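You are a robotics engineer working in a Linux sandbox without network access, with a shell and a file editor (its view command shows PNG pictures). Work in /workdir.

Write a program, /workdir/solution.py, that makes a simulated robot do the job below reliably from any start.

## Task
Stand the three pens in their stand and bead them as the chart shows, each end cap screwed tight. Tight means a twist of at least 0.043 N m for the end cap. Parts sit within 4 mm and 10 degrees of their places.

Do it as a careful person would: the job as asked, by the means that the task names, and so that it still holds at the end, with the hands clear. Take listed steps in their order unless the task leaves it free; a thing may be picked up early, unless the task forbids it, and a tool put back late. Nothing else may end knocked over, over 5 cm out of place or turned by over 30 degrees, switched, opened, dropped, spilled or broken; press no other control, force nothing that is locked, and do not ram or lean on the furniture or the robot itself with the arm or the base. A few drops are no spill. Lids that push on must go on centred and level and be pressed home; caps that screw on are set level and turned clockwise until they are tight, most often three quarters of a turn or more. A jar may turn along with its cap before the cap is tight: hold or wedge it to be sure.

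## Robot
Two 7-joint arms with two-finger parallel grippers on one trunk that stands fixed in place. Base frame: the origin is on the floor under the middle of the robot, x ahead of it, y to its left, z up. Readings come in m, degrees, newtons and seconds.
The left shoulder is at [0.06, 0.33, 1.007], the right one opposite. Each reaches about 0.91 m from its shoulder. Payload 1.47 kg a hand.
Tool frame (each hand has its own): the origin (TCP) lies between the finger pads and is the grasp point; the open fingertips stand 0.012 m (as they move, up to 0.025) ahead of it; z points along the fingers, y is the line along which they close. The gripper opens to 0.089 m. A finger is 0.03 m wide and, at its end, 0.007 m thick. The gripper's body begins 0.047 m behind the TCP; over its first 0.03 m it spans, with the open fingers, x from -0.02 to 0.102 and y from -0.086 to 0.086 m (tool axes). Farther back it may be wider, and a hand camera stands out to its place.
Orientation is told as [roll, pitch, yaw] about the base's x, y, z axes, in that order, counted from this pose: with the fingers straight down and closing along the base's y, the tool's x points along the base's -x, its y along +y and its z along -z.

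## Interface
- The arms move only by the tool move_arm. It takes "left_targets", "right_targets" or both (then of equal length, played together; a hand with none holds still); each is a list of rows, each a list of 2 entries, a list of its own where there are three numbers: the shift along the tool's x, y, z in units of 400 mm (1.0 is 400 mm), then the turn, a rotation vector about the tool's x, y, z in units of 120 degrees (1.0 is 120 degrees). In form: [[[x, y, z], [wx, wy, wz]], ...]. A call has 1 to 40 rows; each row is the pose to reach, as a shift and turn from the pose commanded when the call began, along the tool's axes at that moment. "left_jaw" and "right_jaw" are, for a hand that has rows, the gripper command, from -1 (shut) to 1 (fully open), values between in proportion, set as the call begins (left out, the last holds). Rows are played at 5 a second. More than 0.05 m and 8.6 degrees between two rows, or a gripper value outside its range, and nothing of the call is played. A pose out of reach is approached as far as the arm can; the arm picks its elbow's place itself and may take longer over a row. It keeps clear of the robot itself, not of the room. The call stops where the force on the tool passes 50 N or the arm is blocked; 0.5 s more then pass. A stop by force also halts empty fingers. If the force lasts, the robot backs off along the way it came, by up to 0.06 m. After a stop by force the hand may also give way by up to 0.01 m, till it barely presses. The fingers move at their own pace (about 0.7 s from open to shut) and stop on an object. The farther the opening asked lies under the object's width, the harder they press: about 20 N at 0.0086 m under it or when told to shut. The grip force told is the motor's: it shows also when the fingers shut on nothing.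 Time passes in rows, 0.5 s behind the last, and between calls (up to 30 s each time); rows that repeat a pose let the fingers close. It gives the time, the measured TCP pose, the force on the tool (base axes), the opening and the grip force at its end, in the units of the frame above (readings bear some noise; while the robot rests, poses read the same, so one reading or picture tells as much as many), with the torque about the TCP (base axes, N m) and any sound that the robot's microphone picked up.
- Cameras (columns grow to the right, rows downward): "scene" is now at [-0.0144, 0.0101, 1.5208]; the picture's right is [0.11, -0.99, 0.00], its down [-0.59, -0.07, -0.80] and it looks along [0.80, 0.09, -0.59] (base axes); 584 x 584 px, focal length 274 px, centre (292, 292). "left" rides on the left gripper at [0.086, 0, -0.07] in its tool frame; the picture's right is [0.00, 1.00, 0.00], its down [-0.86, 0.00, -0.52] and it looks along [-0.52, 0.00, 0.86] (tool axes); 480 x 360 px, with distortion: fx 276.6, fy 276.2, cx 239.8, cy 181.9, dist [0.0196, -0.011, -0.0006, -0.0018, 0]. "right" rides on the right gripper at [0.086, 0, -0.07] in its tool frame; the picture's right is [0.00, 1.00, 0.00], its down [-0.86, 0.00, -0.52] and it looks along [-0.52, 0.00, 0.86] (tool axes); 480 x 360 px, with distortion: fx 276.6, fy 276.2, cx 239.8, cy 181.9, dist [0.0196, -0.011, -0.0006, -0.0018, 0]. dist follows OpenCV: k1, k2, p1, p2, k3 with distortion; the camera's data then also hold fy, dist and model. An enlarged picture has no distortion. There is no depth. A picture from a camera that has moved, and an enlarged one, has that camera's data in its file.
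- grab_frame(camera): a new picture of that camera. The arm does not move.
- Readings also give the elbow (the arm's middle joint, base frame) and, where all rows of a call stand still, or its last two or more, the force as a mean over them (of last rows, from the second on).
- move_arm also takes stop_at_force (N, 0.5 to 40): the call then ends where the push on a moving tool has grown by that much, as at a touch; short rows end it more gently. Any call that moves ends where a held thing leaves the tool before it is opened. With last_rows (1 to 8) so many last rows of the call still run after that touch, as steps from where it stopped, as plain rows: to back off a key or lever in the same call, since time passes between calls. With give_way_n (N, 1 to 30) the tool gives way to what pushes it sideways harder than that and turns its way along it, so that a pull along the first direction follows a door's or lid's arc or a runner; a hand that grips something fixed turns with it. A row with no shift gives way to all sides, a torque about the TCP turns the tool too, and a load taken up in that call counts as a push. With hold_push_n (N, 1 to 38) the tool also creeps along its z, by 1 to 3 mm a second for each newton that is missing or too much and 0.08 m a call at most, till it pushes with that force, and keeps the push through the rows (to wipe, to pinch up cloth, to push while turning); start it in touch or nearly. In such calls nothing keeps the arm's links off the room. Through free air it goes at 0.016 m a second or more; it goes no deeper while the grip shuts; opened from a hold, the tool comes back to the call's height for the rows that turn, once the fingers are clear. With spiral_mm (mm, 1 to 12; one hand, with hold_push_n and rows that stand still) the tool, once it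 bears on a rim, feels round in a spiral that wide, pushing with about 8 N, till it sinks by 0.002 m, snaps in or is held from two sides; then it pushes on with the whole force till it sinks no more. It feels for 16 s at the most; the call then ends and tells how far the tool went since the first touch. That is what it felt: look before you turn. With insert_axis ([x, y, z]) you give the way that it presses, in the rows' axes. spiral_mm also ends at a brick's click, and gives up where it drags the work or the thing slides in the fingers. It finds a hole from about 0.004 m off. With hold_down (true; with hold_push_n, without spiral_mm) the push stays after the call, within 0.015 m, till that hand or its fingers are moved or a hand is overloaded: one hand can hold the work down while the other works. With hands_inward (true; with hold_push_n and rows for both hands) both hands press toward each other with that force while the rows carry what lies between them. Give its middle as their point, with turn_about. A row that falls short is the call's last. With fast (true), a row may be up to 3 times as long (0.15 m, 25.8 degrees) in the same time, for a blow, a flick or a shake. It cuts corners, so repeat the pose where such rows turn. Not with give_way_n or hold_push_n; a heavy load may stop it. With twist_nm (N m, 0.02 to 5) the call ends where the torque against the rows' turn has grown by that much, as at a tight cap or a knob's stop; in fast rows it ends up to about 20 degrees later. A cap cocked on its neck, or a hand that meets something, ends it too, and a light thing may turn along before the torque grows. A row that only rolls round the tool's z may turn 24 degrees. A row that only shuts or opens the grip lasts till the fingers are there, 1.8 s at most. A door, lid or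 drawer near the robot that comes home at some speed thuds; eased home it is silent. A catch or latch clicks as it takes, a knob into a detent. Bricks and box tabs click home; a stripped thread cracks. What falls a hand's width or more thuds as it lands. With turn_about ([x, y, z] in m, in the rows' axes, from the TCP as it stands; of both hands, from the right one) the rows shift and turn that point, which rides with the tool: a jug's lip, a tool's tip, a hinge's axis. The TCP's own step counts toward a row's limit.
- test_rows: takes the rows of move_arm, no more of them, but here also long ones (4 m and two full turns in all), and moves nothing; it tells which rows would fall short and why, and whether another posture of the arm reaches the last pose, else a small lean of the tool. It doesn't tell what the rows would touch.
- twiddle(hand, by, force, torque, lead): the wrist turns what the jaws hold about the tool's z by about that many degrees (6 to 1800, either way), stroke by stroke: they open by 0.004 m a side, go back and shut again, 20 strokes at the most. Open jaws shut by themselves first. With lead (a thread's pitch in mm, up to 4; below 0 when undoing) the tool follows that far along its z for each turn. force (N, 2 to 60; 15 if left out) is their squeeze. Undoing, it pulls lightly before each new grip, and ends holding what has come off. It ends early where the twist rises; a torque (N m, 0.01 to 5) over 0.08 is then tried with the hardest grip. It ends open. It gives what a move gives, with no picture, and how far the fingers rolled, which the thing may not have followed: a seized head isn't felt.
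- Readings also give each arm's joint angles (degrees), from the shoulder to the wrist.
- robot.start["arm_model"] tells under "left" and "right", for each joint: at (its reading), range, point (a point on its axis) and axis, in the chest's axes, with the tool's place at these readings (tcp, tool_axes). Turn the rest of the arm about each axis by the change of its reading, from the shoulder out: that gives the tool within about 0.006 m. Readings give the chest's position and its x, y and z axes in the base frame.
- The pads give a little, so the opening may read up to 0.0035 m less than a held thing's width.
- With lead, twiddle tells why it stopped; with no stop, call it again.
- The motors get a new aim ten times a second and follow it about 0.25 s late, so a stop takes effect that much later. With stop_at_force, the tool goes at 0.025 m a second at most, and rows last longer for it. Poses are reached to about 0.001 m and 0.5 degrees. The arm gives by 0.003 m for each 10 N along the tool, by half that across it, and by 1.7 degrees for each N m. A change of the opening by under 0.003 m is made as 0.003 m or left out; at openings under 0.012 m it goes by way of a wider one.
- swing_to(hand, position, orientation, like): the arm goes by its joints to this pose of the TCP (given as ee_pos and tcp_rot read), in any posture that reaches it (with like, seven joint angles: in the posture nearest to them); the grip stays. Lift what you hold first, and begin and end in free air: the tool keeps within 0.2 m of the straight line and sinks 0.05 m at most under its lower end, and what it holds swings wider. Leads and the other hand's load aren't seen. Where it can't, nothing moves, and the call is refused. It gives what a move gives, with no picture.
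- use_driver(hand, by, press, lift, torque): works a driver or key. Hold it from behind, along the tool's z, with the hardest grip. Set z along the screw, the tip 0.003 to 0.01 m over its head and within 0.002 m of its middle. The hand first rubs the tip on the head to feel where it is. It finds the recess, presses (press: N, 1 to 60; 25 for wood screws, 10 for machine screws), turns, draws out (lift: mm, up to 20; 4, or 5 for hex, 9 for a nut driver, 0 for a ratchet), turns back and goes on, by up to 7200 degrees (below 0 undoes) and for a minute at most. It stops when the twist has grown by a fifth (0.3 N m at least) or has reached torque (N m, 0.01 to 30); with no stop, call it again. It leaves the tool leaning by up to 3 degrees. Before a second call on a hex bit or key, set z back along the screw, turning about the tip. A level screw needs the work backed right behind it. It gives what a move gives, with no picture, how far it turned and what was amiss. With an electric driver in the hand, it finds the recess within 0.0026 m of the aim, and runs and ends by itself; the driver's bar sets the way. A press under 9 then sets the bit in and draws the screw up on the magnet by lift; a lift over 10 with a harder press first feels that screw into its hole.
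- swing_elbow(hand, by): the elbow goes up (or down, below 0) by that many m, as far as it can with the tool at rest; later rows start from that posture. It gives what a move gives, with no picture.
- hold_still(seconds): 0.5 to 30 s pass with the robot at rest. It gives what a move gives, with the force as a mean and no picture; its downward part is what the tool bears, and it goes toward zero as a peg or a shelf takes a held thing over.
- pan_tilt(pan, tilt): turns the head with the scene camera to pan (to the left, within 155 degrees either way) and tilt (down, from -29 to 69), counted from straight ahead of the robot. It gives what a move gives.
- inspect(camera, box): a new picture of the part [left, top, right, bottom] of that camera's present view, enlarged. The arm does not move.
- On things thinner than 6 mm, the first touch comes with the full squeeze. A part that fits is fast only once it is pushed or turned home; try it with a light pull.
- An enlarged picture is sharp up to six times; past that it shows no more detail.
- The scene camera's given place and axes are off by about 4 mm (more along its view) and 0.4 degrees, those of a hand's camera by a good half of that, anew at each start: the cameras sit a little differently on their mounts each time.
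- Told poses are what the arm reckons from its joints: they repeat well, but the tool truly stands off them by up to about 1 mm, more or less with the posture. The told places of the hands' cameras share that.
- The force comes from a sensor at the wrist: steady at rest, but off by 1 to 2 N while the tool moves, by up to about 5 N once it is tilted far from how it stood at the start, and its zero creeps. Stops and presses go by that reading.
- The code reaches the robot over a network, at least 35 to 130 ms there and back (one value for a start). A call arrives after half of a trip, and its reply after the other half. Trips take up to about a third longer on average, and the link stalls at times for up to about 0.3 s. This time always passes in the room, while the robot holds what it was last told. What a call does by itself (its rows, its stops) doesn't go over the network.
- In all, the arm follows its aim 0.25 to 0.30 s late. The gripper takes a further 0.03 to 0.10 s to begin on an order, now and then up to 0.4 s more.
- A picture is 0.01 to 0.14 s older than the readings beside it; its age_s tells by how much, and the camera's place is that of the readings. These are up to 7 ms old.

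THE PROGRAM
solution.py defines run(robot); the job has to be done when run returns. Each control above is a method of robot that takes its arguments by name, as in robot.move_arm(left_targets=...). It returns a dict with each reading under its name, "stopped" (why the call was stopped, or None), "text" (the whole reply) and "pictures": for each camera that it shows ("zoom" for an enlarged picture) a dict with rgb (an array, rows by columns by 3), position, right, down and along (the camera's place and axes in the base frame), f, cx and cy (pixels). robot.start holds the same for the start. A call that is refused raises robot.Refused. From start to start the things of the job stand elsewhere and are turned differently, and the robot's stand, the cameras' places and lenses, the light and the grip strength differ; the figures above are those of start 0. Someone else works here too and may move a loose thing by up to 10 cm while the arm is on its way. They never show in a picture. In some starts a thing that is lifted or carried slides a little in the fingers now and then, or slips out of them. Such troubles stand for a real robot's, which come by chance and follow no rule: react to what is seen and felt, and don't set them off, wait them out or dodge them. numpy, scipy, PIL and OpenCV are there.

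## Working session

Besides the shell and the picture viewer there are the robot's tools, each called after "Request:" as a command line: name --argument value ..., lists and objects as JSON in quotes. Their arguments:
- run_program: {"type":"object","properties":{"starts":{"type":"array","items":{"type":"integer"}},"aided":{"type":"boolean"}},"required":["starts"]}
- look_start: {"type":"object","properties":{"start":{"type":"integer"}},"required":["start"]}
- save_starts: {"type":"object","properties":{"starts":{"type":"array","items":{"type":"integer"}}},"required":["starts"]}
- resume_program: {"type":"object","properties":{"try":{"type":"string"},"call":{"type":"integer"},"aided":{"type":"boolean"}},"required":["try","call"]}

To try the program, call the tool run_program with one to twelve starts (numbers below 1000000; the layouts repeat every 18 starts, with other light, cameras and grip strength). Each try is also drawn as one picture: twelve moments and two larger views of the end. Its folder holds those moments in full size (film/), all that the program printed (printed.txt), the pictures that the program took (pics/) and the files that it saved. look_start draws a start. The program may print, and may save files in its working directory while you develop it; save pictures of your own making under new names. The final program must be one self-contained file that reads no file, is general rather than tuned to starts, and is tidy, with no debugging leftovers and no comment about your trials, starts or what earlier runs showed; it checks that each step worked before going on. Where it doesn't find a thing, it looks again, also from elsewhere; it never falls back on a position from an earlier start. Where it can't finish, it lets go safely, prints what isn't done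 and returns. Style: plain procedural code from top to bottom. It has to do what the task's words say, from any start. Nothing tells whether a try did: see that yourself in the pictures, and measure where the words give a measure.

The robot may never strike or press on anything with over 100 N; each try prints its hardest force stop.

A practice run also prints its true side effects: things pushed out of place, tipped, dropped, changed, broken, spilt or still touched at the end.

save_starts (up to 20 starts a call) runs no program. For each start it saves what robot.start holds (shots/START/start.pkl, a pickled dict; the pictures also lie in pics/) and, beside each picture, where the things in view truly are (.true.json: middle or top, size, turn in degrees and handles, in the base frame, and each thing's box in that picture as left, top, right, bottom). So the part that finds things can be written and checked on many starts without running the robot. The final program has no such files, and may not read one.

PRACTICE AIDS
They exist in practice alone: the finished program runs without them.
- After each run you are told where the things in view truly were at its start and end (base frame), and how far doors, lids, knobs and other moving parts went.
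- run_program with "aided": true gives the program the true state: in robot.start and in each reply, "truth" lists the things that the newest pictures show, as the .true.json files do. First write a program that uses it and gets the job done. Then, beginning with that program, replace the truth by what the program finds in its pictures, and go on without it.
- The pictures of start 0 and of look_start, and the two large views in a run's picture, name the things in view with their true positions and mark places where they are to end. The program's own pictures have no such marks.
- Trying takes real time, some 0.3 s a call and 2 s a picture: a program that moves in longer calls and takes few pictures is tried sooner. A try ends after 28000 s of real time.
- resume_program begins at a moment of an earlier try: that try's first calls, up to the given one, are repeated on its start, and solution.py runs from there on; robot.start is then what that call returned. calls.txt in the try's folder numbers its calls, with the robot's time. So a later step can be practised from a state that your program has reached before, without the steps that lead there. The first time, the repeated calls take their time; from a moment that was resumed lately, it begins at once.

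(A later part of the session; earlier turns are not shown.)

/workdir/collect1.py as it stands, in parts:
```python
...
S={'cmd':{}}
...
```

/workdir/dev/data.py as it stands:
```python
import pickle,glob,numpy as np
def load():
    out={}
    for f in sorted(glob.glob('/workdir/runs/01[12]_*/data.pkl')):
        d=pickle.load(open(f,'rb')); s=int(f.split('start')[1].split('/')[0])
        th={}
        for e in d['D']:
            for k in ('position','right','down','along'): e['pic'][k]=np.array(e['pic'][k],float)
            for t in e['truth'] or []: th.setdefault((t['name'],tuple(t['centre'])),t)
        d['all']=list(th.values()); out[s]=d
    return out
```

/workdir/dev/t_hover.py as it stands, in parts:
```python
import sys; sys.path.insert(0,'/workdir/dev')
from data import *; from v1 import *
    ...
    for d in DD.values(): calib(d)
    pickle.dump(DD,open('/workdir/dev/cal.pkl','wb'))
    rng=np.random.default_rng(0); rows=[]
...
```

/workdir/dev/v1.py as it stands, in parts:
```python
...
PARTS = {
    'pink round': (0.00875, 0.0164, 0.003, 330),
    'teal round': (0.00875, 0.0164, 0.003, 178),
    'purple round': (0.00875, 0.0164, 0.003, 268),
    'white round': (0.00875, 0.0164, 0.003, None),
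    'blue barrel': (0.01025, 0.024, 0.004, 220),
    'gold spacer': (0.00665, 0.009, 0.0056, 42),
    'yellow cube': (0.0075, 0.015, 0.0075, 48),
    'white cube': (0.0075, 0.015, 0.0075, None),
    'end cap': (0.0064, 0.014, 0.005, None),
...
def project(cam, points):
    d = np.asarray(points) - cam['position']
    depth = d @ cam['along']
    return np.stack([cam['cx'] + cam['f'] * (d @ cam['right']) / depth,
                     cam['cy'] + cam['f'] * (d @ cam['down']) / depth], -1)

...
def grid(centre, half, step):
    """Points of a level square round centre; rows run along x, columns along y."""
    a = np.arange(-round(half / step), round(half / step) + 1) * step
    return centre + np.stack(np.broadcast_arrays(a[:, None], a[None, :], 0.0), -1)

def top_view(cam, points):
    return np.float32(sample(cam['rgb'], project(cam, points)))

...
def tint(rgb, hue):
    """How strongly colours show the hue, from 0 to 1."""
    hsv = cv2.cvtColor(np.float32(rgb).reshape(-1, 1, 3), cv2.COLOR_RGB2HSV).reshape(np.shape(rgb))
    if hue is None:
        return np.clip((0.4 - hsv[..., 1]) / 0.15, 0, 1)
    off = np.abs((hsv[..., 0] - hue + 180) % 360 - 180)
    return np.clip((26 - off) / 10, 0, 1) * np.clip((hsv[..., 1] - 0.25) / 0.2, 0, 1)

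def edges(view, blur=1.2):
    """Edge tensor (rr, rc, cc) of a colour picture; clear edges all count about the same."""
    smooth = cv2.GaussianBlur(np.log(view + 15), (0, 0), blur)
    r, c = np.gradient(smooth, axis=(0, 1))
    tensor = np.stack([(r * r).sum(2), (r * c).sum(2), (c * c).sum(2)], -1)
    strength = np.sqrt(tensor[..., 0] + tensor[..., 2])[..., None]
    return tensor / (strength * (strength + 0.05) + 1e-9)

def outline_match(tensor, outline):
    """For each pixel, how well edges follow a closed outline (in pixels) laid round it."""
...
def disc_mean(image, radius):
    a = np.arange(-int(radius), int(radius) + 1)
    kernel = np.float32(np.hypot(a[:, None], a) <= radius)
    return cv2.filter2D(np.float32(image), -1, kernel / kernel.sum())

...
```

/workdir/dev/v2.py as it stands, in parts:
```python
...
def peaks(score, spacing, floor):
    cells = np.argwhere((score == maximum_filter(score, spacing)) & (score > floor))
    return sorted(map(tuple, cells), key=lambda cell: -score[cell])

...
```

View /workdir/pics/m.png

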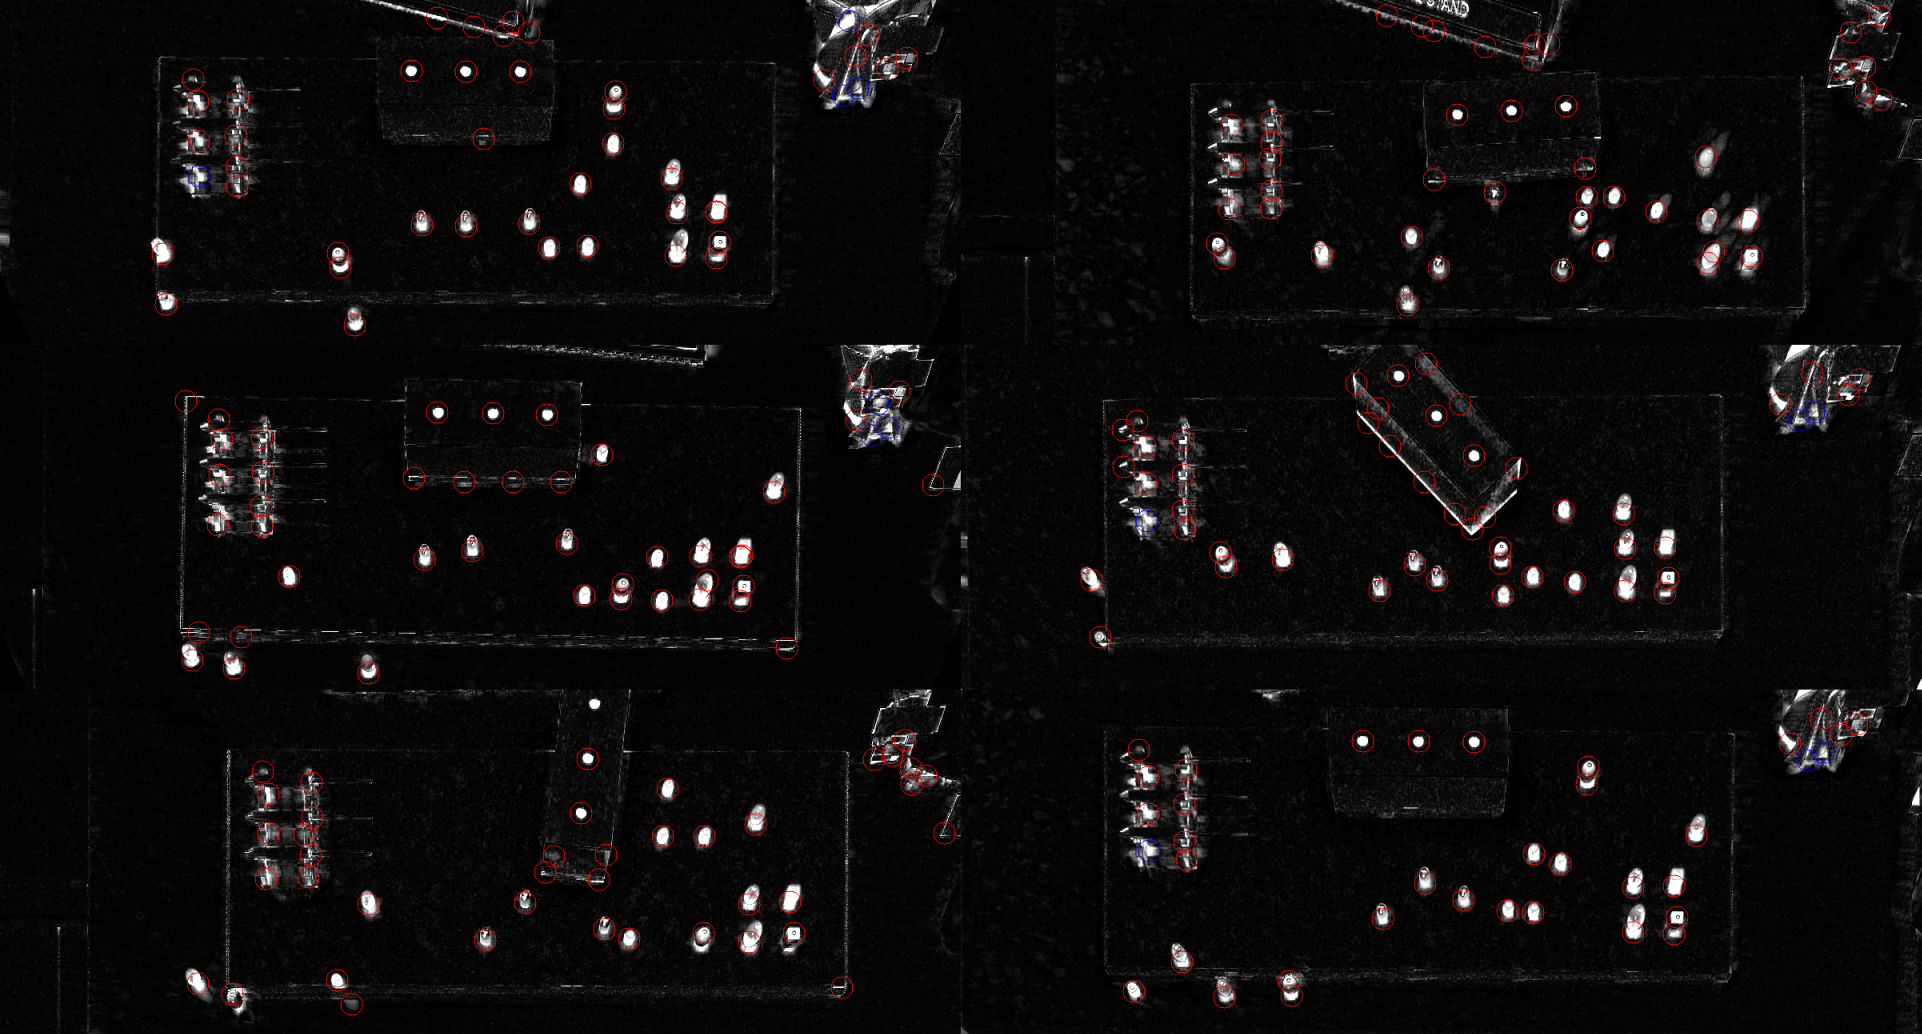

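```bash
cd /workdir && cat > dev/v3.py <<'E'
from v2 import *
from scipy.spatial.transform import Rotation
PARTS = {
    'pink round': (0.0087, 0.0164, 0.003, 0.003, 333),
    'teal round': (0.0087, 0.0164, 0.003, 0.003, 178),
    'purple round': (0.0087, 0.0164, 0.003, 0.003, 272),
    'white round': (0.0087, 0.0164, 0.003, 0.003, None),
    'blue barrel': (0.0102, 0.024, 0.004, 0.004, 222),
    'gold spacer': (0.0066, 0.009, 0.0056, 0.0056, 46),
    'yellow cube': (0.0075, 0.015, 0.0075, 0.0075, 46),
    'white cube': (0.0075, 0.015, 0.0075, 0.0075, None),
    'end cap': (0.0064, 0.014, 0.0064, 0.0, None),
}
def shadow_outline(points, ray):
    """Evenly spaced outline of points thrown along a ray onto the level through their origin."""
    flat = points[:, :2] - points[:, 2:] * ray[:2] / ray[2]
    hull = cv2.convexHull(np.float32(flat * 1000))[:, 0] / 1000
    hull = np.vstack([hull, hull[:1]])
    way = np.r_[0, np.cumsum(np.linalg.norm(np.diff(hull, axis=0), axis=1))]
    even = np.linspace(0, way[-1], 240, endpoint=False)
    return np.column_stack([np.interp(even, way, hull[:, k]) for k in (0, 1)])

def part_surface(kind, yaw=0, lying=False):
    """Points on a part about its middle; yaw is that of a cube's faces or of a lying part's axis."""
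    radius, height, foot, top, _ = PARTS[kind]
    h, a = np.meshgrid(np.sin(np.linspace(-np.pi / 2, np.pi / 2, 25)), np.radians(np.arange(0, 360, 5)))
    if 'cube' in kind:
        r = radius * (1 - 0.12 * h ** 24) / (np.cos(a) ** 12 + np.sin(a) ** 12) ** (1 / 12)
    else:
        r = np.sqrt(np.abs(radius ** 2 - (radius ** 2 - np.where(h < 0, foot, top) ** 2) * h * h))
    points = np.column_stack([(r * np.cos(a)).ravel(), (r * np.sin(a)).ravel(), h.ravel() * height / 2])
    return Rotation.from_euler('yz', [90 * lying, yaw], degrees=True).apply(points)

def find_parts(cam, centre, half, step, floor):
    points = grid(centre, half, step)
    view = top_view(cam, points)
    tensor = edges(view)
    seen = np.abs(2 * project(cam, points) / cam['rgb'].shape[1::-1] - 1).max(2) < 0.95
    found = []
    maps={}
    for kind, (radius, height, _, _, hue) in PARTS.items():
        colour = disc_mean(tint(view, hue), 0.8 * radius / step)
        yaws = range(0, 90, 15) if 'cube' in kind else [0]
        score = np.max([outline_match(tensor, shadow_outline(part_surface(kind, yaw), centre - cam['position']) / step) for yaw in yaws], 0)
        maps[kind]=(score*seen,colour)
    return points,maps
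E
cat > dev/t_sur.py <<'E'
import sys; sys.path.insert(0,'/workdir/dev')
from data import *; from v3 import *
DD=pickle.load(open('/workdir/dev/cal.pkl','rb')); rows={}; false={}
np.set_printoptions(suppress=True,linewidth=200,precision=2)
for s,d in DD.items():
    cams=[e['pic'] for e in d['D'] if e['tag']=='tile']
    T=[t for t in d['all'] if ('bead' in t['name'] or 'cap' in t['name']) and 'board' not in t['name']]
    found=[]
    for cam,y in zip(cams,(0.40,0.135,-0.135,-0.40)):
        pts,maps=find_parts(cam,np.array([0.69,y,0.757]),0.2,0.0008,0)
        ks=list(maps); S=np.array([maps[k][0]*np.minimum(maps[k][1]+0.3,1) for k in ks])*(np.abs(pts[...,1]-y)<0.14)
        for cell in peaks(S.max(0),25,0.2):
            r,c=cell; sc=S[:,max(r-6,0):r+7,max(c-6,0):c+7].max((1,2)); found.append((pts[cell],ks[sc.argmax()],dict(zip(ks,sc))))
    E=[]
    for t in T:
        o=min(found,key=lambda o:np.linalg.norm(o[0][:2]-t['centre'][:2])); E.append(o[0][:2]-t['centre'][:2])
    bias=np.median(E,0); used=set()
    for t in T:
        k=t['name'].replace(' bead',''); i=min(range(len(found)),key=lambda i:np.linalg.norm(found[i][0][:2]-bias-t['centre'][:2])); o=found[i]; used.add(i)
        e=np.linalg.norm(o[0][:2]-bias-t['centre'][:2])*1000
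        rows.setdefault(k,[]).append([e,o[2][k],max(v for kk,v in o[2].items() if kk!=k),o[1]==k])
        if o[1]!=k or e>12: print('  miss',s,k,t['centre'],o[1],round(e),round(o[2][k],2),round(o[2][o[1]],2))
    print(s,(bias*1000).round(),[(o[0][:2].round(2).tolist(),o[1][:8],round(float(o[2][o[1]]),2)) for i,o in enumerate(found) if i not in used and o[2][o[1]]>0.33 and min(np.linalg.norm(o[0][:2]-found[j][0][:2]) for j in used)>0.005 and not(o[0][0]>0.79 and abs(o[0][1])<0.2)])
for k,A in rows.items():
    A=np.array(A,float); print(k,len(A),A.min(0),A.max(0),A.mean(0))
E
time python3 dev/t_sur.py
```

```text
  miss 10 white cube [0.621, -0.283, 0.757] white round 3 0.49 0.59
10 [-3.  1.] [([0.71, 0.37], 'gold spa', 0.49), ([0.79, 0.38], 'gold spa', 0.46), ([0.75, 0.37], 'gold spa', 0.46), ([0.7, 0.32], 'yellow c', 0.45), ([0.74, 0.38], 'gold spa', 0.45), ([0.78, 0.32], 'yellow c', 0.44), ([0.69, 0.38], 'yellow c', 0.42), ([0.74, 0.32], 'yellow c', 0.42), ([0.71, 0.38], 'gold spa', 0.42), ([0.71, 0.31], 'gold spa', 0.39), ([0.8, 0.31], 'gold spa', 0.39), ([0.8, 0.3], 'white cu', 0.39), ([0.75, 0.3], 'white cu', 0.36), ([0.76, 0.31], 'gold spa', 0.36), ([0.71, 0.3], 'white cu', 0.36), ([0.58, 0.25], 'white ro', 0.74), ([0.73, -0.09], 'white cu', 0.35), ([0.75, -0.09], 'end cap', 0.35), ([0.85, -0.5], 'end cap', 0.53), ([0.83, -0.46], 'yellow c', 0.49), ([0.82, -0.44], 'yellow c', 0.49), ([0.86, -0.53], 'end cap', 0.48), ([0.84, -0.44], 'yellow c', 0.45), ([0.82, -0.48], 'yellow c', 0.44), ([0.87, -0.48], 'yellow c', 0.41), ([0.85, -0.48], 'gold spa', 0.37), ([0.87, -0.5], 'end cap', 0.34), ([0.84, -0.34], 'white cu', 0.33)]
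  miss 4 white cube [0.631, -0.294, 0.757] white round 2 0.47 0.55
  miss 4 white round [0.816, -0.164, 0.758] end cap 8 0.57 0.59
4 [-8. -3.] [([0.79, 0.36], 'gold spa', 0.48), ([0.7, 0.36], 'yellow c', 0.46), ([0.75, 0.36], 'gold spa', 0.46), ([0.71, 0.35], 'gold spa', 0.44), ([0.74, 0.3], 'yellow c', 0.43), ([0.79, 0.3], 'yellow c', 0.42), ([0.71, 0.36], 'gold spa', 0.42), ([0.76, 0.29], 'gold spa', 0.4), ([0.8, 0.28], 'white cu', 0.38), ([0.7, 0.3], 'yellow c', 0.38), ([0.72, 0.3], 'gold spa', 0.37), ([0.71, 0.28], 'white cu', 0.37), ([0.71, 0.31], 'yellow c', 0.36), ([0.69, 0.34], 'gold spa', 0.34), ([0.85, 0.39], 'white cu', 0.33), ([0.58, 0.4], 'white ro', 0.33), ([0.66, 0.07], 'end cap', 0.55), ([0.77, 0.13], 'end cap', 0.35), ([0.77, -0.09], 'end cap', 0.34), ([0.78, -0.1], 'end cap', 0.33), ([0.85, -0.54], 'end cap', 0.56), ([0.83, -0.46], 'yellow c', 0.49), ([0.84, -0.5], 'end cap', 0.48), ([0.82, -0.44], 'yellow c', 0.46), ([0.85, -0.51], 'white ro', 0.44), ([0.81, -0.49], 'yellow c', 0.43), ([0.87, -0.48], 'yellow c', 0.4), ([0.86, -0.48], 'gold spa', 0.37), ([0.84, -0.48], 'gold spa', 0.36), ([0.87, -0.5], 'end cap', 0.36), ([0.88, -0.47], 'gold spa', 0.33)]
9 [ 0. -4.] [([0.54, 0.31], 'white ro', 0.65), ([0.79, 0.27], 'yellow c', 0.44), ([0.71, 0.26], 'gold spa', 0.39), ([0.74, 0.27], 'gold spa', 0.38), ([0.71, 0.27], 'gold spa', 0.38), ([0.76, 0.27], 'gold spa', 0.36), ([0.84, 0.31], 'white cu', 0.36), ([0.79, 0.23], 'yellow c', 0.5), ([0.79, 0.26], 'yellow c', 0.49), ([0.7, 0.21], 'yellow c', 0.49), ([0.79, 0.21], 'yellow c', 0.49), ([0.7, 0.26], 'yellow c', 0.49), ([0.74, 0.21], 'yellow c', 0.48), ([0.75, 0.26], 'yellow c', 0.48), ([0.71, 0.27], 'gold spa', 0.47), ([0.8, 0.21], 'gold spa', 0.45), ([0.71, 0.21], 'gold spa', 0.4), ([0.74, 0.19], 'white cu',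 0.38), ([0.71, 0.2], 'white cu', 0.37), ([0.78, 0.2], 'end cap', 0.37), ([0.75, 0.19], 'white cu', 0.37), ([0.67, -0.06], 'end cap', 0.52), ([0.61, -0.27], 'white ro', 0.37), ([0.7, -0.16], 'end cap', 0.35), ([0.72, -0.07], 'end cap', 0.35), ([0.85, -0.5], 'white ro', 0.53), ([0.87, -0.54], 'gold spa', 0.52), ([0.82, -0.54], 'yellow c', 0.46), ([0.87, -0.5], 'end cap', 0.38), ([0.86, -0.51], 'white ro', 0.38), ([0.84, -0.53], 'white cu', 0.37), ([0.89, -0.5], 'end cap', 0.37), ([0.84, -0.45], 'white cu', 0.35), ([0.57, -0.45], 'end cap', 0.33)]
19 [-17.  -1.] [([0.62, 0.28], 'white ro', 0.63), ([0.72, 0.28], 'white cu', 0.4), ([0.69, 0.27], 'gold spa', 0.39), ([0.76, 0.27], 'gold spa', 0.38), ([0.77, 0.27], 'gold spa', 0.38), ([0.72, 0.26], 'yellow c', 0.37), ([0.67, 0.27], 'yellow c', 0.35), ([0.6, 0.0], 'end cap', 0.53), ([0.77, 0.26], 'yellow c', 0.51), ([0.67, 0.27], 'gold spa', 0.47), ([0.73, 0.26], 'gold spa', 0.46), ([0.76, 0.21], 'yellow c', 0.46), ([0.71, 0.21], 'yellow c', 0.46), ([0.67, 0.21], 'yellow c', 0.46), ([0.72, 0.27], 'white cu', 0.45), ([0.69, 0.19], 'white cu', 0.38), ([0.78, 0.19], 'end cap', 0.37), ([0.6, -0.15], 'end cap', 0.46), ([0.6, 0.0], 'end cap', 0.46), ([0.73, -0.2], 'end cap', 0.33), ([0.83, -0.49], 'end cap', 0.57), ([0.85, -0.53], 'gold spa', 0.56), ([0.82, -0.52], 'gold spa', 0.49), ([0.84, -0.51], 'white ro', 0.42), ([0.87, -0.5], 'white cu', 0.4), ([0.8, -0.53], 'yellow c', 0.39), ([0.82, -0.44], 'white cu', 0.33)]
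  miss 20 white cube [0.621, -0.333, 0.757] white round 5 0.45 0.51
20 [ 3. -1.] [([0.79, 0.32], 'gold spa', 0.45), ([0.74, 0.26], 'yellow c', 0.45), ([0.71, 0.31], 'gold spa', 0.44), ([0.7, 0.26], 'gold spa', 0.42), ([0.79, 0.26], 'yellow c', 0.41), ([0.75, 0.32], 'gold spa', 0.41), ([0.7, 0.32], 'yellow c', 0.4), ([0.7, 0.31], 'yellow c', 0.35), ([0.84, 0.36], 'white cu', 0.33), ([0.65, 0.15], 'white ro', 0.64), ([0.7, 0.26], 'yellow c', 0.5), ([0.79, 0.26], 'yellow c', 0.49), ([0.74, 0.26], 'yellow c', 0.48), ([0.72, 0.26], 'gold spa', 0.47), ([0.71, 0.25], 'white cu', 0.46), ([0.81, 0.26], 'gold spa', 0.46), ([0.76, 0.25], 'white cu', 0.43), ([0.76, 0.26], 'gold spa', 0.42), ([0.78, 0.09], 'end cap', 0.34), ([0.79, -0.13], 'end cap', 0.33), ([0.88, -0.54], 'gold spa', 0.56), ([0.84, -0.51], 'yellow c', 0.55), ([0.83, -0.49], 'yellow c', 0.53), ([0.86, -0.5], 'end cap', 0.52), ([0.83, -0.53], 'yellow c', 0.43), ([0.87, -0.51], 'white ro', 0.42), ([0.86, -0.48], 'gold spa', 0.42), ([0.88, -0.48], 'gold spa', 0.42), ([0.84, -0.39], 'white cu', 0.33)]
  miss 21 white cube [0.622, -0.287, 0.757] white round 5 0.42 0.56
  miss 21 teal round [0.578, 0.321, 0.758] end cap 7 0.08 0.33
21 [18. -2.] [([0.6, 0.33], 'teal rou', 0.63), ([0.73, 0.37], 'gold spa', 0.51), ([0.81, 0.37], 'gold spa', 0.46), ([0.77, 0.37], 'gold spa', 0.45), ([0.77, 0.31], 'yellow c', 0.44), ([0.73, 0.38], 'white cu', 0.43), ([0.78, 0.37], 'gold spa', 0.43), ([0.81, 0.31], 'yellow c', 0.43), ([0.79, 0.31], 'gold spa', 0.4), ([0.72, 0.32], 'yellow c', 0.4), ([0.83, 0.31], 'gold spa', 0.38), ([0.74, 0.31], 'gold spa', 0.38), ([0.73, 0.32], 'yellow c', 0.37), ([0.72, 0.36], 'yellow c', 0.37), ([0.73, 0.3], 'white cu', 0.34), ([0.87, 0.41], 'white cu', 0.33), ([0.56, 0.19], 'white ro', 0.71), ([0.79, -0.09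], 'end cap', 0.34), ([0.68, -0.29], 'gold spa', 0.54), ([0.85, -0.45], 'yellow c', 0.47), ([0.86, -0.47], 'yellow c', 0.47), ([0.88, -0.51], 'end cap', 0.46), ([0.85, -0.49], 'yellow c', 0.41), ([0.88, -0.53], 'end cap', 0.37), ([0.88, -0.49], 'gold spa', 0.35)]
  miss 23 white cube [0.621, -0.283, 0.757] white round 7 0.44 0.56
23 [-8. 11.] [([0.56, 0.39], 'white ro', 0.74), ([0.69, 0.32], 'yellow c', 0.45), ([0.78, 0.38], 'gold spa', 0.43), ([0.69, 0.38], 'gold spa', 0.42), ([0.74, 0.31], 'white cu', 0.42), ([0.73, 0.32], 'yellow c', 0.42), ([0.75, 0.32], 'gold spa', 0.42), ([0.77, 0.32], 'yellow c', 0.41), ([0.73, 0.38], 'gold spa', 0.4), ([0.79, 0.32], 'gold spa', 0.4), ([0.7, 0.31], 'white cu', 0.38), ([0.79, 0.34], 'gold spa', 0.36), ([0.83, 0.42], 'end cap', 0.36), ([0.79, 0.3], 'white ro', 0.35), ([0.57, 0.42], 'white cu', 0.34), ([0.76, 0.16], 'end cap', 0.33), ([0.77, -0.07], 'end cap', 0.34), ([0.83, -0.44], 'yellow c', 0.51), ([0.85, -0.47], 'end cap', 0.5), ([0.82, -0.42], 'yellow c', 0.49), ([0.86, -0.51], 'end cap', 0.45), ([0.82, -0.47], 'yellow c', 0.45), ([0.88, -0.46], 'gold spa', 0.44), ([0.85, -0.48], 'end cap', 0.4), ([0.86, -0.46], 'gold spa', 0.38), ([0.88, -0.54], 'white ro', 0.36), ([0.85, -0.46], 'gold spa', 0.35), ([0.85, -0.52], 'white cu', 0.34)]
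  miss 24 white cube [0.621, -0.383, 0.757] white round 5 0.45 0.48
24 [0. 1.] [([0.61, 0.31], 'white ro', 0.56), ([0.71, 0.26], 'gold spa', 0.52), ([0.8, 0.26], 'gold spa', 0.45), ([0.75, 0.26], 'gold spa', 0.44), ([0.74, 0.28], 'white ro', 0.42), ([0.79, 0.28], 'white ro', 0.41), ([0.57, 0.31], 'white ro', 0.4), ([0.71, 0.28], 'white cu', 0.39), ([0.84, 0.31], 'white cu', 0.35), ([0.69, 0.21], 'yellow c', 0.54), ([0.7, 0.27], 'gold spa', 0.48), ([0.74, 0.27], 'gold spa', 0.48), ([0.74, 0.21], 'yellow c', 0.46), ([0.78, 0.21], 'yellow c', 0.45), ([0.79, 0.27], 'gold spa', 0.44), ([0.71, 0.2], 'white cu', 0.41), ([0.75, 0.2], 'white cu', 0.37), ([0.77, 0.05], 'white cu', 0.35), ([0.79, 0.2], 'white cu', 0.35), ([0.74, 0.2], 'white cu', 0.34), ([0.77, -0.18], 'end cap', 0.36), ([0.79, -0.18], 'end cap', 0.35), ([0.87, -0.53], 'gold spa', 0.57), ([0.83, -0.53], 'yellow c', 0.56), ([0.86, -0.49], 'end cap', 0.52), ([0.85, -0.52], 'yellow c', 0.46), ([0.87, -0.51], 'white ro', 0.39)]
25 [ 2. -9.] [([0.8, 0.26], 'yellow c', 0.42), ([0.57, 0.3], 'white cu', 0.38), ([0.76, 0.26], 'gold spa', 0.37), ([0.74, 0.27], 'gold spa', 0.37), ([0.7, 0.27], 'gold spa', 0.36), ([0.71, 0.26], 'gold spa', 0.36), ([0.84, 0.3], 'white cu', 0.36), ([0.58, 0.2], 'white ro', 0.76), ([0.7, 0.2], 'yellow c', 0.48), ([0.8, 0.25], 'yellow c', 0.47), ([0.74, 0.26], 'gold spa', 0.47), ([0.71, 0.27], 'gold spa', 0.46), ([0.74, 0.2], 'yellow c', 0.45), ([0.79, 0.2], 'yellow c', 0.43), ([0.69, 0.27], 'gold spa', 0.43), ([0.8, 0.27], 'gold spa', 0.42), ([0.8, 0.21], 'yellow c', 0.41), ([0.7, 0.25], 'yellow c', 0.39), ([0.71, 0.19], 'white cu', 0.37), ([0.77, 0.04], 'white cu', 0.36), ([0.74, 0.19], 'end cap', 0.36), ([0.79, 0.19], 'white cu', 0.35), ([0.87, -0.2], 'white cu', 0.39), ([0.77, -0.19], 'end cap',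 0.36), ([0.79, -0.19], 'end cap', 0.34), ([0.85, -0.54], 'yellow c', 0.5), ([0.86, -0.51], 'end cap', 0.45), ([0.87, -0.53], 'white ro', 0.39), ([0.84, -0.46], 'white cu', 0.35), ([0.72, -0.46], 'end cap', 0.34)]
  miss 26 white cube [0.621, -0.333, 0.757] white round 5 0.48 0.57
26 [0. 1.] [([0.78, 0.26], 'yellow c', 0.46), ([0.7, 0.27], 'gold spa', 0.42), ([0.69, 0.32], 'gold spa', 0.41), ([0.79, 0.31], 'yellow c', 0.41), ([0.74, 0.26], 'yellow c', 0.41), ([0.74, 0.32], 'gold spa', 0.4), ([0.7, 0.31], 'yellow c', 0.38), ([0.71, 0.33], 'white cu', 0.36), ([0.79, 0.28], 'yellow c', 0.34), ([0.84, 0.36], 'end cap', 0.33), ([0.54, 0.21], 'white ro', 0.59), ([0.63, 0.07], 'end cap', 0.53), ([0.78, 0.26], 'yellow c', 0.46), ([0.74, 0.26], 'yellow c', 0.45), ([0.69, 0.26], 'yellow c', 0.44), ([0.71, 0.26], 'gold spa', 0.42), ([0.75, 0.27], 'gold spa', 0.42), ([0.71, 0.25], 'white cu', 0.4), ([0.8, 0.26], 'gold spa', 0.39), ([0.74, 0.25], 'white cu', 0.38), ([0.78, 0.25], 'end cap', 0.38), ([0.75, 0.25], 'white cu', 0.37), ([0.65, -0.07], 'end cap', 0.49), ([0.77, -0.13], 'white cu', 0.36), ([0.78, -0.13], 'white cu', 0.36), ([0.83, -0.49], 'yellow c', 0.56), ([0.87, -0.53], 'gold spa', 0.55), ([0.84, -0.5], 'gold spa', 0.52), ([0.86, -0.47], 'yellow c', 0.45), ([0.83, -0.53], 'yellow c', 0.42), ([0.86, -0.49], 'end cap', 0.4), ([0.85, -0.4], 'end cap', 0.38)]
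  miss 29 white cube [0.625, -0.333, 0.757] white round 5 0.4 0.5
29 [-5.  6.] [([0.8, 0.32], 'gold spa', 0.47), ([0.75, 0.26], 'yellow c', 0.46), ([0.79, 0.26], 'yellow c', 0.45), ([0.71, 0.27], 'yellow c', 0.43), ([0.7, 0.33], 'yellow c', 0.42), ([0.75, 0.33], 'gold spa', 0.41), ([0.73, 0.26], 'gold spa', 0.39), ([0.81, 0.26], 'gold spa', 0.39), ([0.72, 0.32], 'gold spa', 0.39), ([0.72, 0.33], 'gold spa', 0.38), ([0.81, 0.28], 'gold spa', 0.37), ([0.76, 0.28], 'gold spa', 0.37), ([0.85, 0.36], 'white cu', 0.35), ([0.71, 0.31], 'yellow c', 0.35), ([0.71, 0.27], 'yellow c', 0.54), ([0.8, 0.27], 'yellow c', 0.53), ([0.75, 0.27], 'yellow c', 0.49), ([0.77, 0.26], 'gold spa', 0.48), ([0.73, 0.26], 'gold spa', 0.46), ([0.77, 0.25], 'white cu', 0.45), ([0.81, 0.26], 'gold spa', 0.43), ([0.72, 0.25], 'white cu', 0.43), ([0.81, 0.25], 'white cu', 0.42), ([0.75, 0.25], 'end cap', 0.34), ([0.77, 0.1], 'end cap', 0.34), ([0.77, -0.13], 'end cap', 0.33), ([0.63, -0.28], 'blue bar', 0.67), ([0.84, -0.5], 'yellow c', 0.56), ([0.83, -0.48], 'yellow c', 0.54), ([0.87, -0.52], 'gold spa', 0.53), ([0.87, -0.47], 'gold spa', 0.48), ([0.85, -0.48], 'end cap', 0.45), ([0.87, -0.5], 'white ro', 0.45), ([0.86, -0.47], 'yellow c', 0.44), ([0.82, -0.52], 'gold spa', 0.41), ([0.86, -0.54], 'white cu', 0.37), ([0.84, -0.39], 'white cu', 0.35), ([0.75, -0.39], 'white cu', 0.34), ([0.58, -0.39], 'white cu', 0.34)]
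  miss 30 gold spacer [0.565, 0.429, 0.744] gold spacer 12 0.58 0.58
  miss 30 white cube [0.621, -0.283, 0.757] white round 6 0.43 0.55
30 [9. 2.] [([0.67, 0.27], 'white ro', 0.61), ([0.8, 0.38], 'gold spa', 0.45), ([0.75, 0.31], 'yellow c', 0.44), ([0.75, 0.38], 'gold spa', 0.44), ([0.7, 0.38], 'yellow c', 0.44), ([0.76, 0.37], 'gold spa', 0.43), ([0.72, 0.37], 'gold spa', 0.43), ([0.7, 0.32], 'yellow c', 0.41), ([0.72, 0.38], 'gold spa', 0.41), ([0.79, 0.32], 'yellow c', 0.41), ([0.77, 0.31], 'gold spa', 0.4), ([0.72, 0.3], 'white cu', 0.37), ([0.65, 0.43], 'end cap', 0.37), ([0.72, 0.31], 'gold spa', 0.36), ([0.8, 0.33], 'gold spa', 0.36), ([0.81, 0.31], 'gold spa', 0.35), ([0.85, 0.41], 'white cu', 0.35), ([0.76, 0.34], 'yellow c', 0.35), ([0.58, 0.41], 'white cu', 0.34), ([0.77, 0.3], 'white ro', 0.34), ([0.67, 0.27], 'white ro', 0.69), ([0.76, -0.09], 'end cap', 0.4), ([0.88, -0.53], 'end cap', 0.51), ([0.84, -0.43], 'yellow c', 0.49), ([0.87, -0.49], 'end cap', 0.47), ([0.85, -0.46], 'yellow c', 0.47), ([0.87, -0.51], 'white cu', 0.42), ([0.84, -0.48], 'yellow c', 0.41), ([0.87, -0.48], 'gold spa', 0.38), ([0.85, -0.34], 'white cu', 0.33)]
31 [ 7. 10.] [([0.62, 0.4], 'end cap', 0.68), ([0.77, 0.32], 'gold spa', 0.49), ([0.72, 0.32], 'gold spa', 0.46), ([0.8, 0.37], 'yellow c', 0.45), ([0.79, 0.32], 'yellow c', 0.43), ([0.59, 0.38], 'white cu', 0.42), ([0.75, 0.32], 'yellow c', 0.42), ([0.81, 0.32], 'gold spa', 0.41), ([0.71, 0.38], 'yellow c', 0.4), ([0.7, 0.39], 'gold spa', 0.4), ([0.76, 0.4], 'white cu', 0.39), ([0.72, 0.33], 'gold spa', 0.39), ([0.76, 0.37], 'yellow c', 0.39), ([0.7, 0.33], 'gold spa', 0.39), ([0.8, 0.35], 'yellow c', 0.39), ([0.76, 0.34], 'gold spa', 0.36), ([0.85, 0.42], 'white cu', 0.34), ([0.66, -0.01], 'white ro', 0.47), ([0.84, -0.43], 'yellow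 c', 0.47), ([0.88, -0.52], 'end cap', 0.46), ([0.87, -0.48], 'end cap', 0.46), ([0.85, -0.47], 'gold spa', 0.45), ([0.85, -0.45], 'yellow c', 0.45), ([0.87, -0.47], 'gold spa', 0.4), ([0.84, -0.41], 'yellow c', 0.37), ([0.87, -0.5], 'white ro', 0.36), ([0.86, -0.51], 'gold spa', 0.33)]
  miss 32 gold spacer [0.535, 0.32, 0.744] gold spacer 12 0.59 0.59
  miss 32 white cube [0.621, -0.333, 0.757] white round 4 0.41 0.54
32 [-8.  3.] [([0.7, 0.31], 'gold spa', 0.47), ([0.68, 0.26], 'gold spa', 0.46), ([0.77, 0.26], 'yellow c', 0.45), ([0.78, 0.32], 'gold spa', 0.45), ([0.78, 0.31], 'yellow c', 0.44), ([0.7, 0.33], 'gold spa', 0.43), ([0.73, 0.26], 'yellow c', 0.41), ([0.73, 0.32], 'gold spa', 0.4), ([0.78, 0.28], 'yellow c', 0.37), ([0.73, 0.26], 'yellow c', 0.5), ([0.69, 0.26], 'yellow c', 0.48), ([0.77, 0.26], 'yellow c', 0.47), ([0.7, 0.26], 'gold spa', 0.43), ([0.75, 0.26], 'gold spa', 0.4), ([0.77, 0.25], 'end cap', 0.38), ([0.79, 0.25], 'white cu', 0.37), ([0.73, 0.25], 'white ro', 0.36), ([0.75, 0.1], 'white cu', 0.34), ([0.65, -0.09], 'end cap', 0.51), ([0.66, -0.27], 'purple r', 0.34), ([0.82, -0.48], 'yellow c', 0.57), ([0.85, -0.49], 'end cap', 0.54), ([0.86, -0.53], 'gold spa', 0.53), ([0.82, -0.5], 'yellow c', 0.51), ([0.86, -0.47], 'gold spa', 0.46), ([0.87, -0.49], 'end cap', 0.45), ([0.82, -0.52], 'yellow c', 0.43), ([0.84, -0.47], 'gold spa', 0.4), ([0.86, -0.5], 'end cap', 0.4), ([0.86, -0.54], 'white cu', 0.4), ([0.88, -0.49], 'end cap', 0.37), ([0.89, -0.47], 'gold spa', 0.36), ([0.83, -0.39], 'end cap', 0.34), ([0.84, -0.54], 'white cu', 0.34)]
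  miss 33 white cube [0.621, -0.333, 0.757] white round 6 0.46 0.52
  miss 33 yellow cube [0.673, -0.333, 0.757] gold spacer 6 0.45 0.55
  miss 33 blue barrel [0.621, -0.283, 0.762] white round 7 0.36 0.4
33 [4. 6.] [([0.7, 0.27], 'gold spa', 0.4), ([0.74, 0.27], 'gold spa', 0.4), ([0.79, 0.33], 'gold spa', 0.39), ([0.7, 0.33], 'gold spa', 0.39), ([0.71, 0.33], 'white cu', 0.37), ([0.79, 0.27], 'gold spa', 0.36), ([0.76, 0.32], 'gold spa', 0.35), ([0.75, 0.34], 'white cu', 0.35), ([0.85, 0.37], 'end cap', 0.34), ([0.55, 0.22], 'white ro', 0.59), ([0.63, 0.07], 'end cap', 0.58), ([0.7, 0.27], 'yellow c', 0.52), ([0.74, 0.27], 'yellow c', 0.48), ([0.79, 0.27], 'yellow c', 0.48), ([0.71, 0.25], 'white cu', 0.43), ([0.8, 0.25], 'white cu', 0.4), ([0.76, 0.25], 'white cu', 0.39), ([0.74, 0.25], 'end cap', 0.34), ([0.79, -0.13], 'end cap', 0.35), ([0.77, -0.13], 'white cu', 0.34), ([0.63, -0.28], 'blue bar', 0.63), ([0.68, -0.28], 'purple r', 0.62), ([0.84, -0.48], 'yellow c', 0.53), ([0.85, -0.5], 'yellow c', 0.51), ([0.87, -0.52], 'gold spa', 0.51), ([0.83, -0.52], 'gold spa', 0.48), ([0.87, -0.47], 'yellow c', 0.44), ([0.87, -0.53], 'white cu', 0.43), ([0.88, -0.47], 'gold spa', 0.43), ([0.86, -0.48], 'end cap', 0.37), ([0.85, -0.39], 'white cu', 0.35)]
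pink round 30 [0.32 0.53 0.17 1.  ] [10.46  0.65  0.3   1.  ] [4.25 0.59 0.2  1.  ]
gold spacer 75 [0.   0.57 0.29 1.  ] [12.36  0.77  0.55  1.  ] [2.26 0.71 0.41 1.  ]
white cube 15 [1.97 0.4  0.48 0.  ] [6.61 0.69 0.63 1.  ] [4.29 0.49 0.55 0.27]
teal round 15 [1.12 0.08 0.21 0.  ] [8.72 0.72 0.35 1.  ] [4.1  0.62 0.26 0.93]
yellow cube 15 [0.32 0.45 0.44 0.  ] [5.66 0.65 0.55 1.  ] [2.71 0.58 0.47 0.93]
white round 18 [0.85 0.52 0.49 0.  ] [11.32  0.75  0.67  1.  ] [4.43 0.65 0.55 0.94]
purple round 15 [1.58 0.45 0.21 1.  ] [4.72 0.7  0.38 1.  ] [3.27 0.64 0.25 1.  ]
blue barrel 15 [3.61 0.36 0.18 0.  ] [8.22 0.72 0.4  1.  ] [6.48 0.64 0.22 0.93]
end cap 36 [0.4  0.45 0.35 1.  ] [4.25 0.61 0.53 1.  ] [1.38 0.53 0.47 1.  ]
real	0m37.898s
user	0m38.241s
sys	0m0.385s
```

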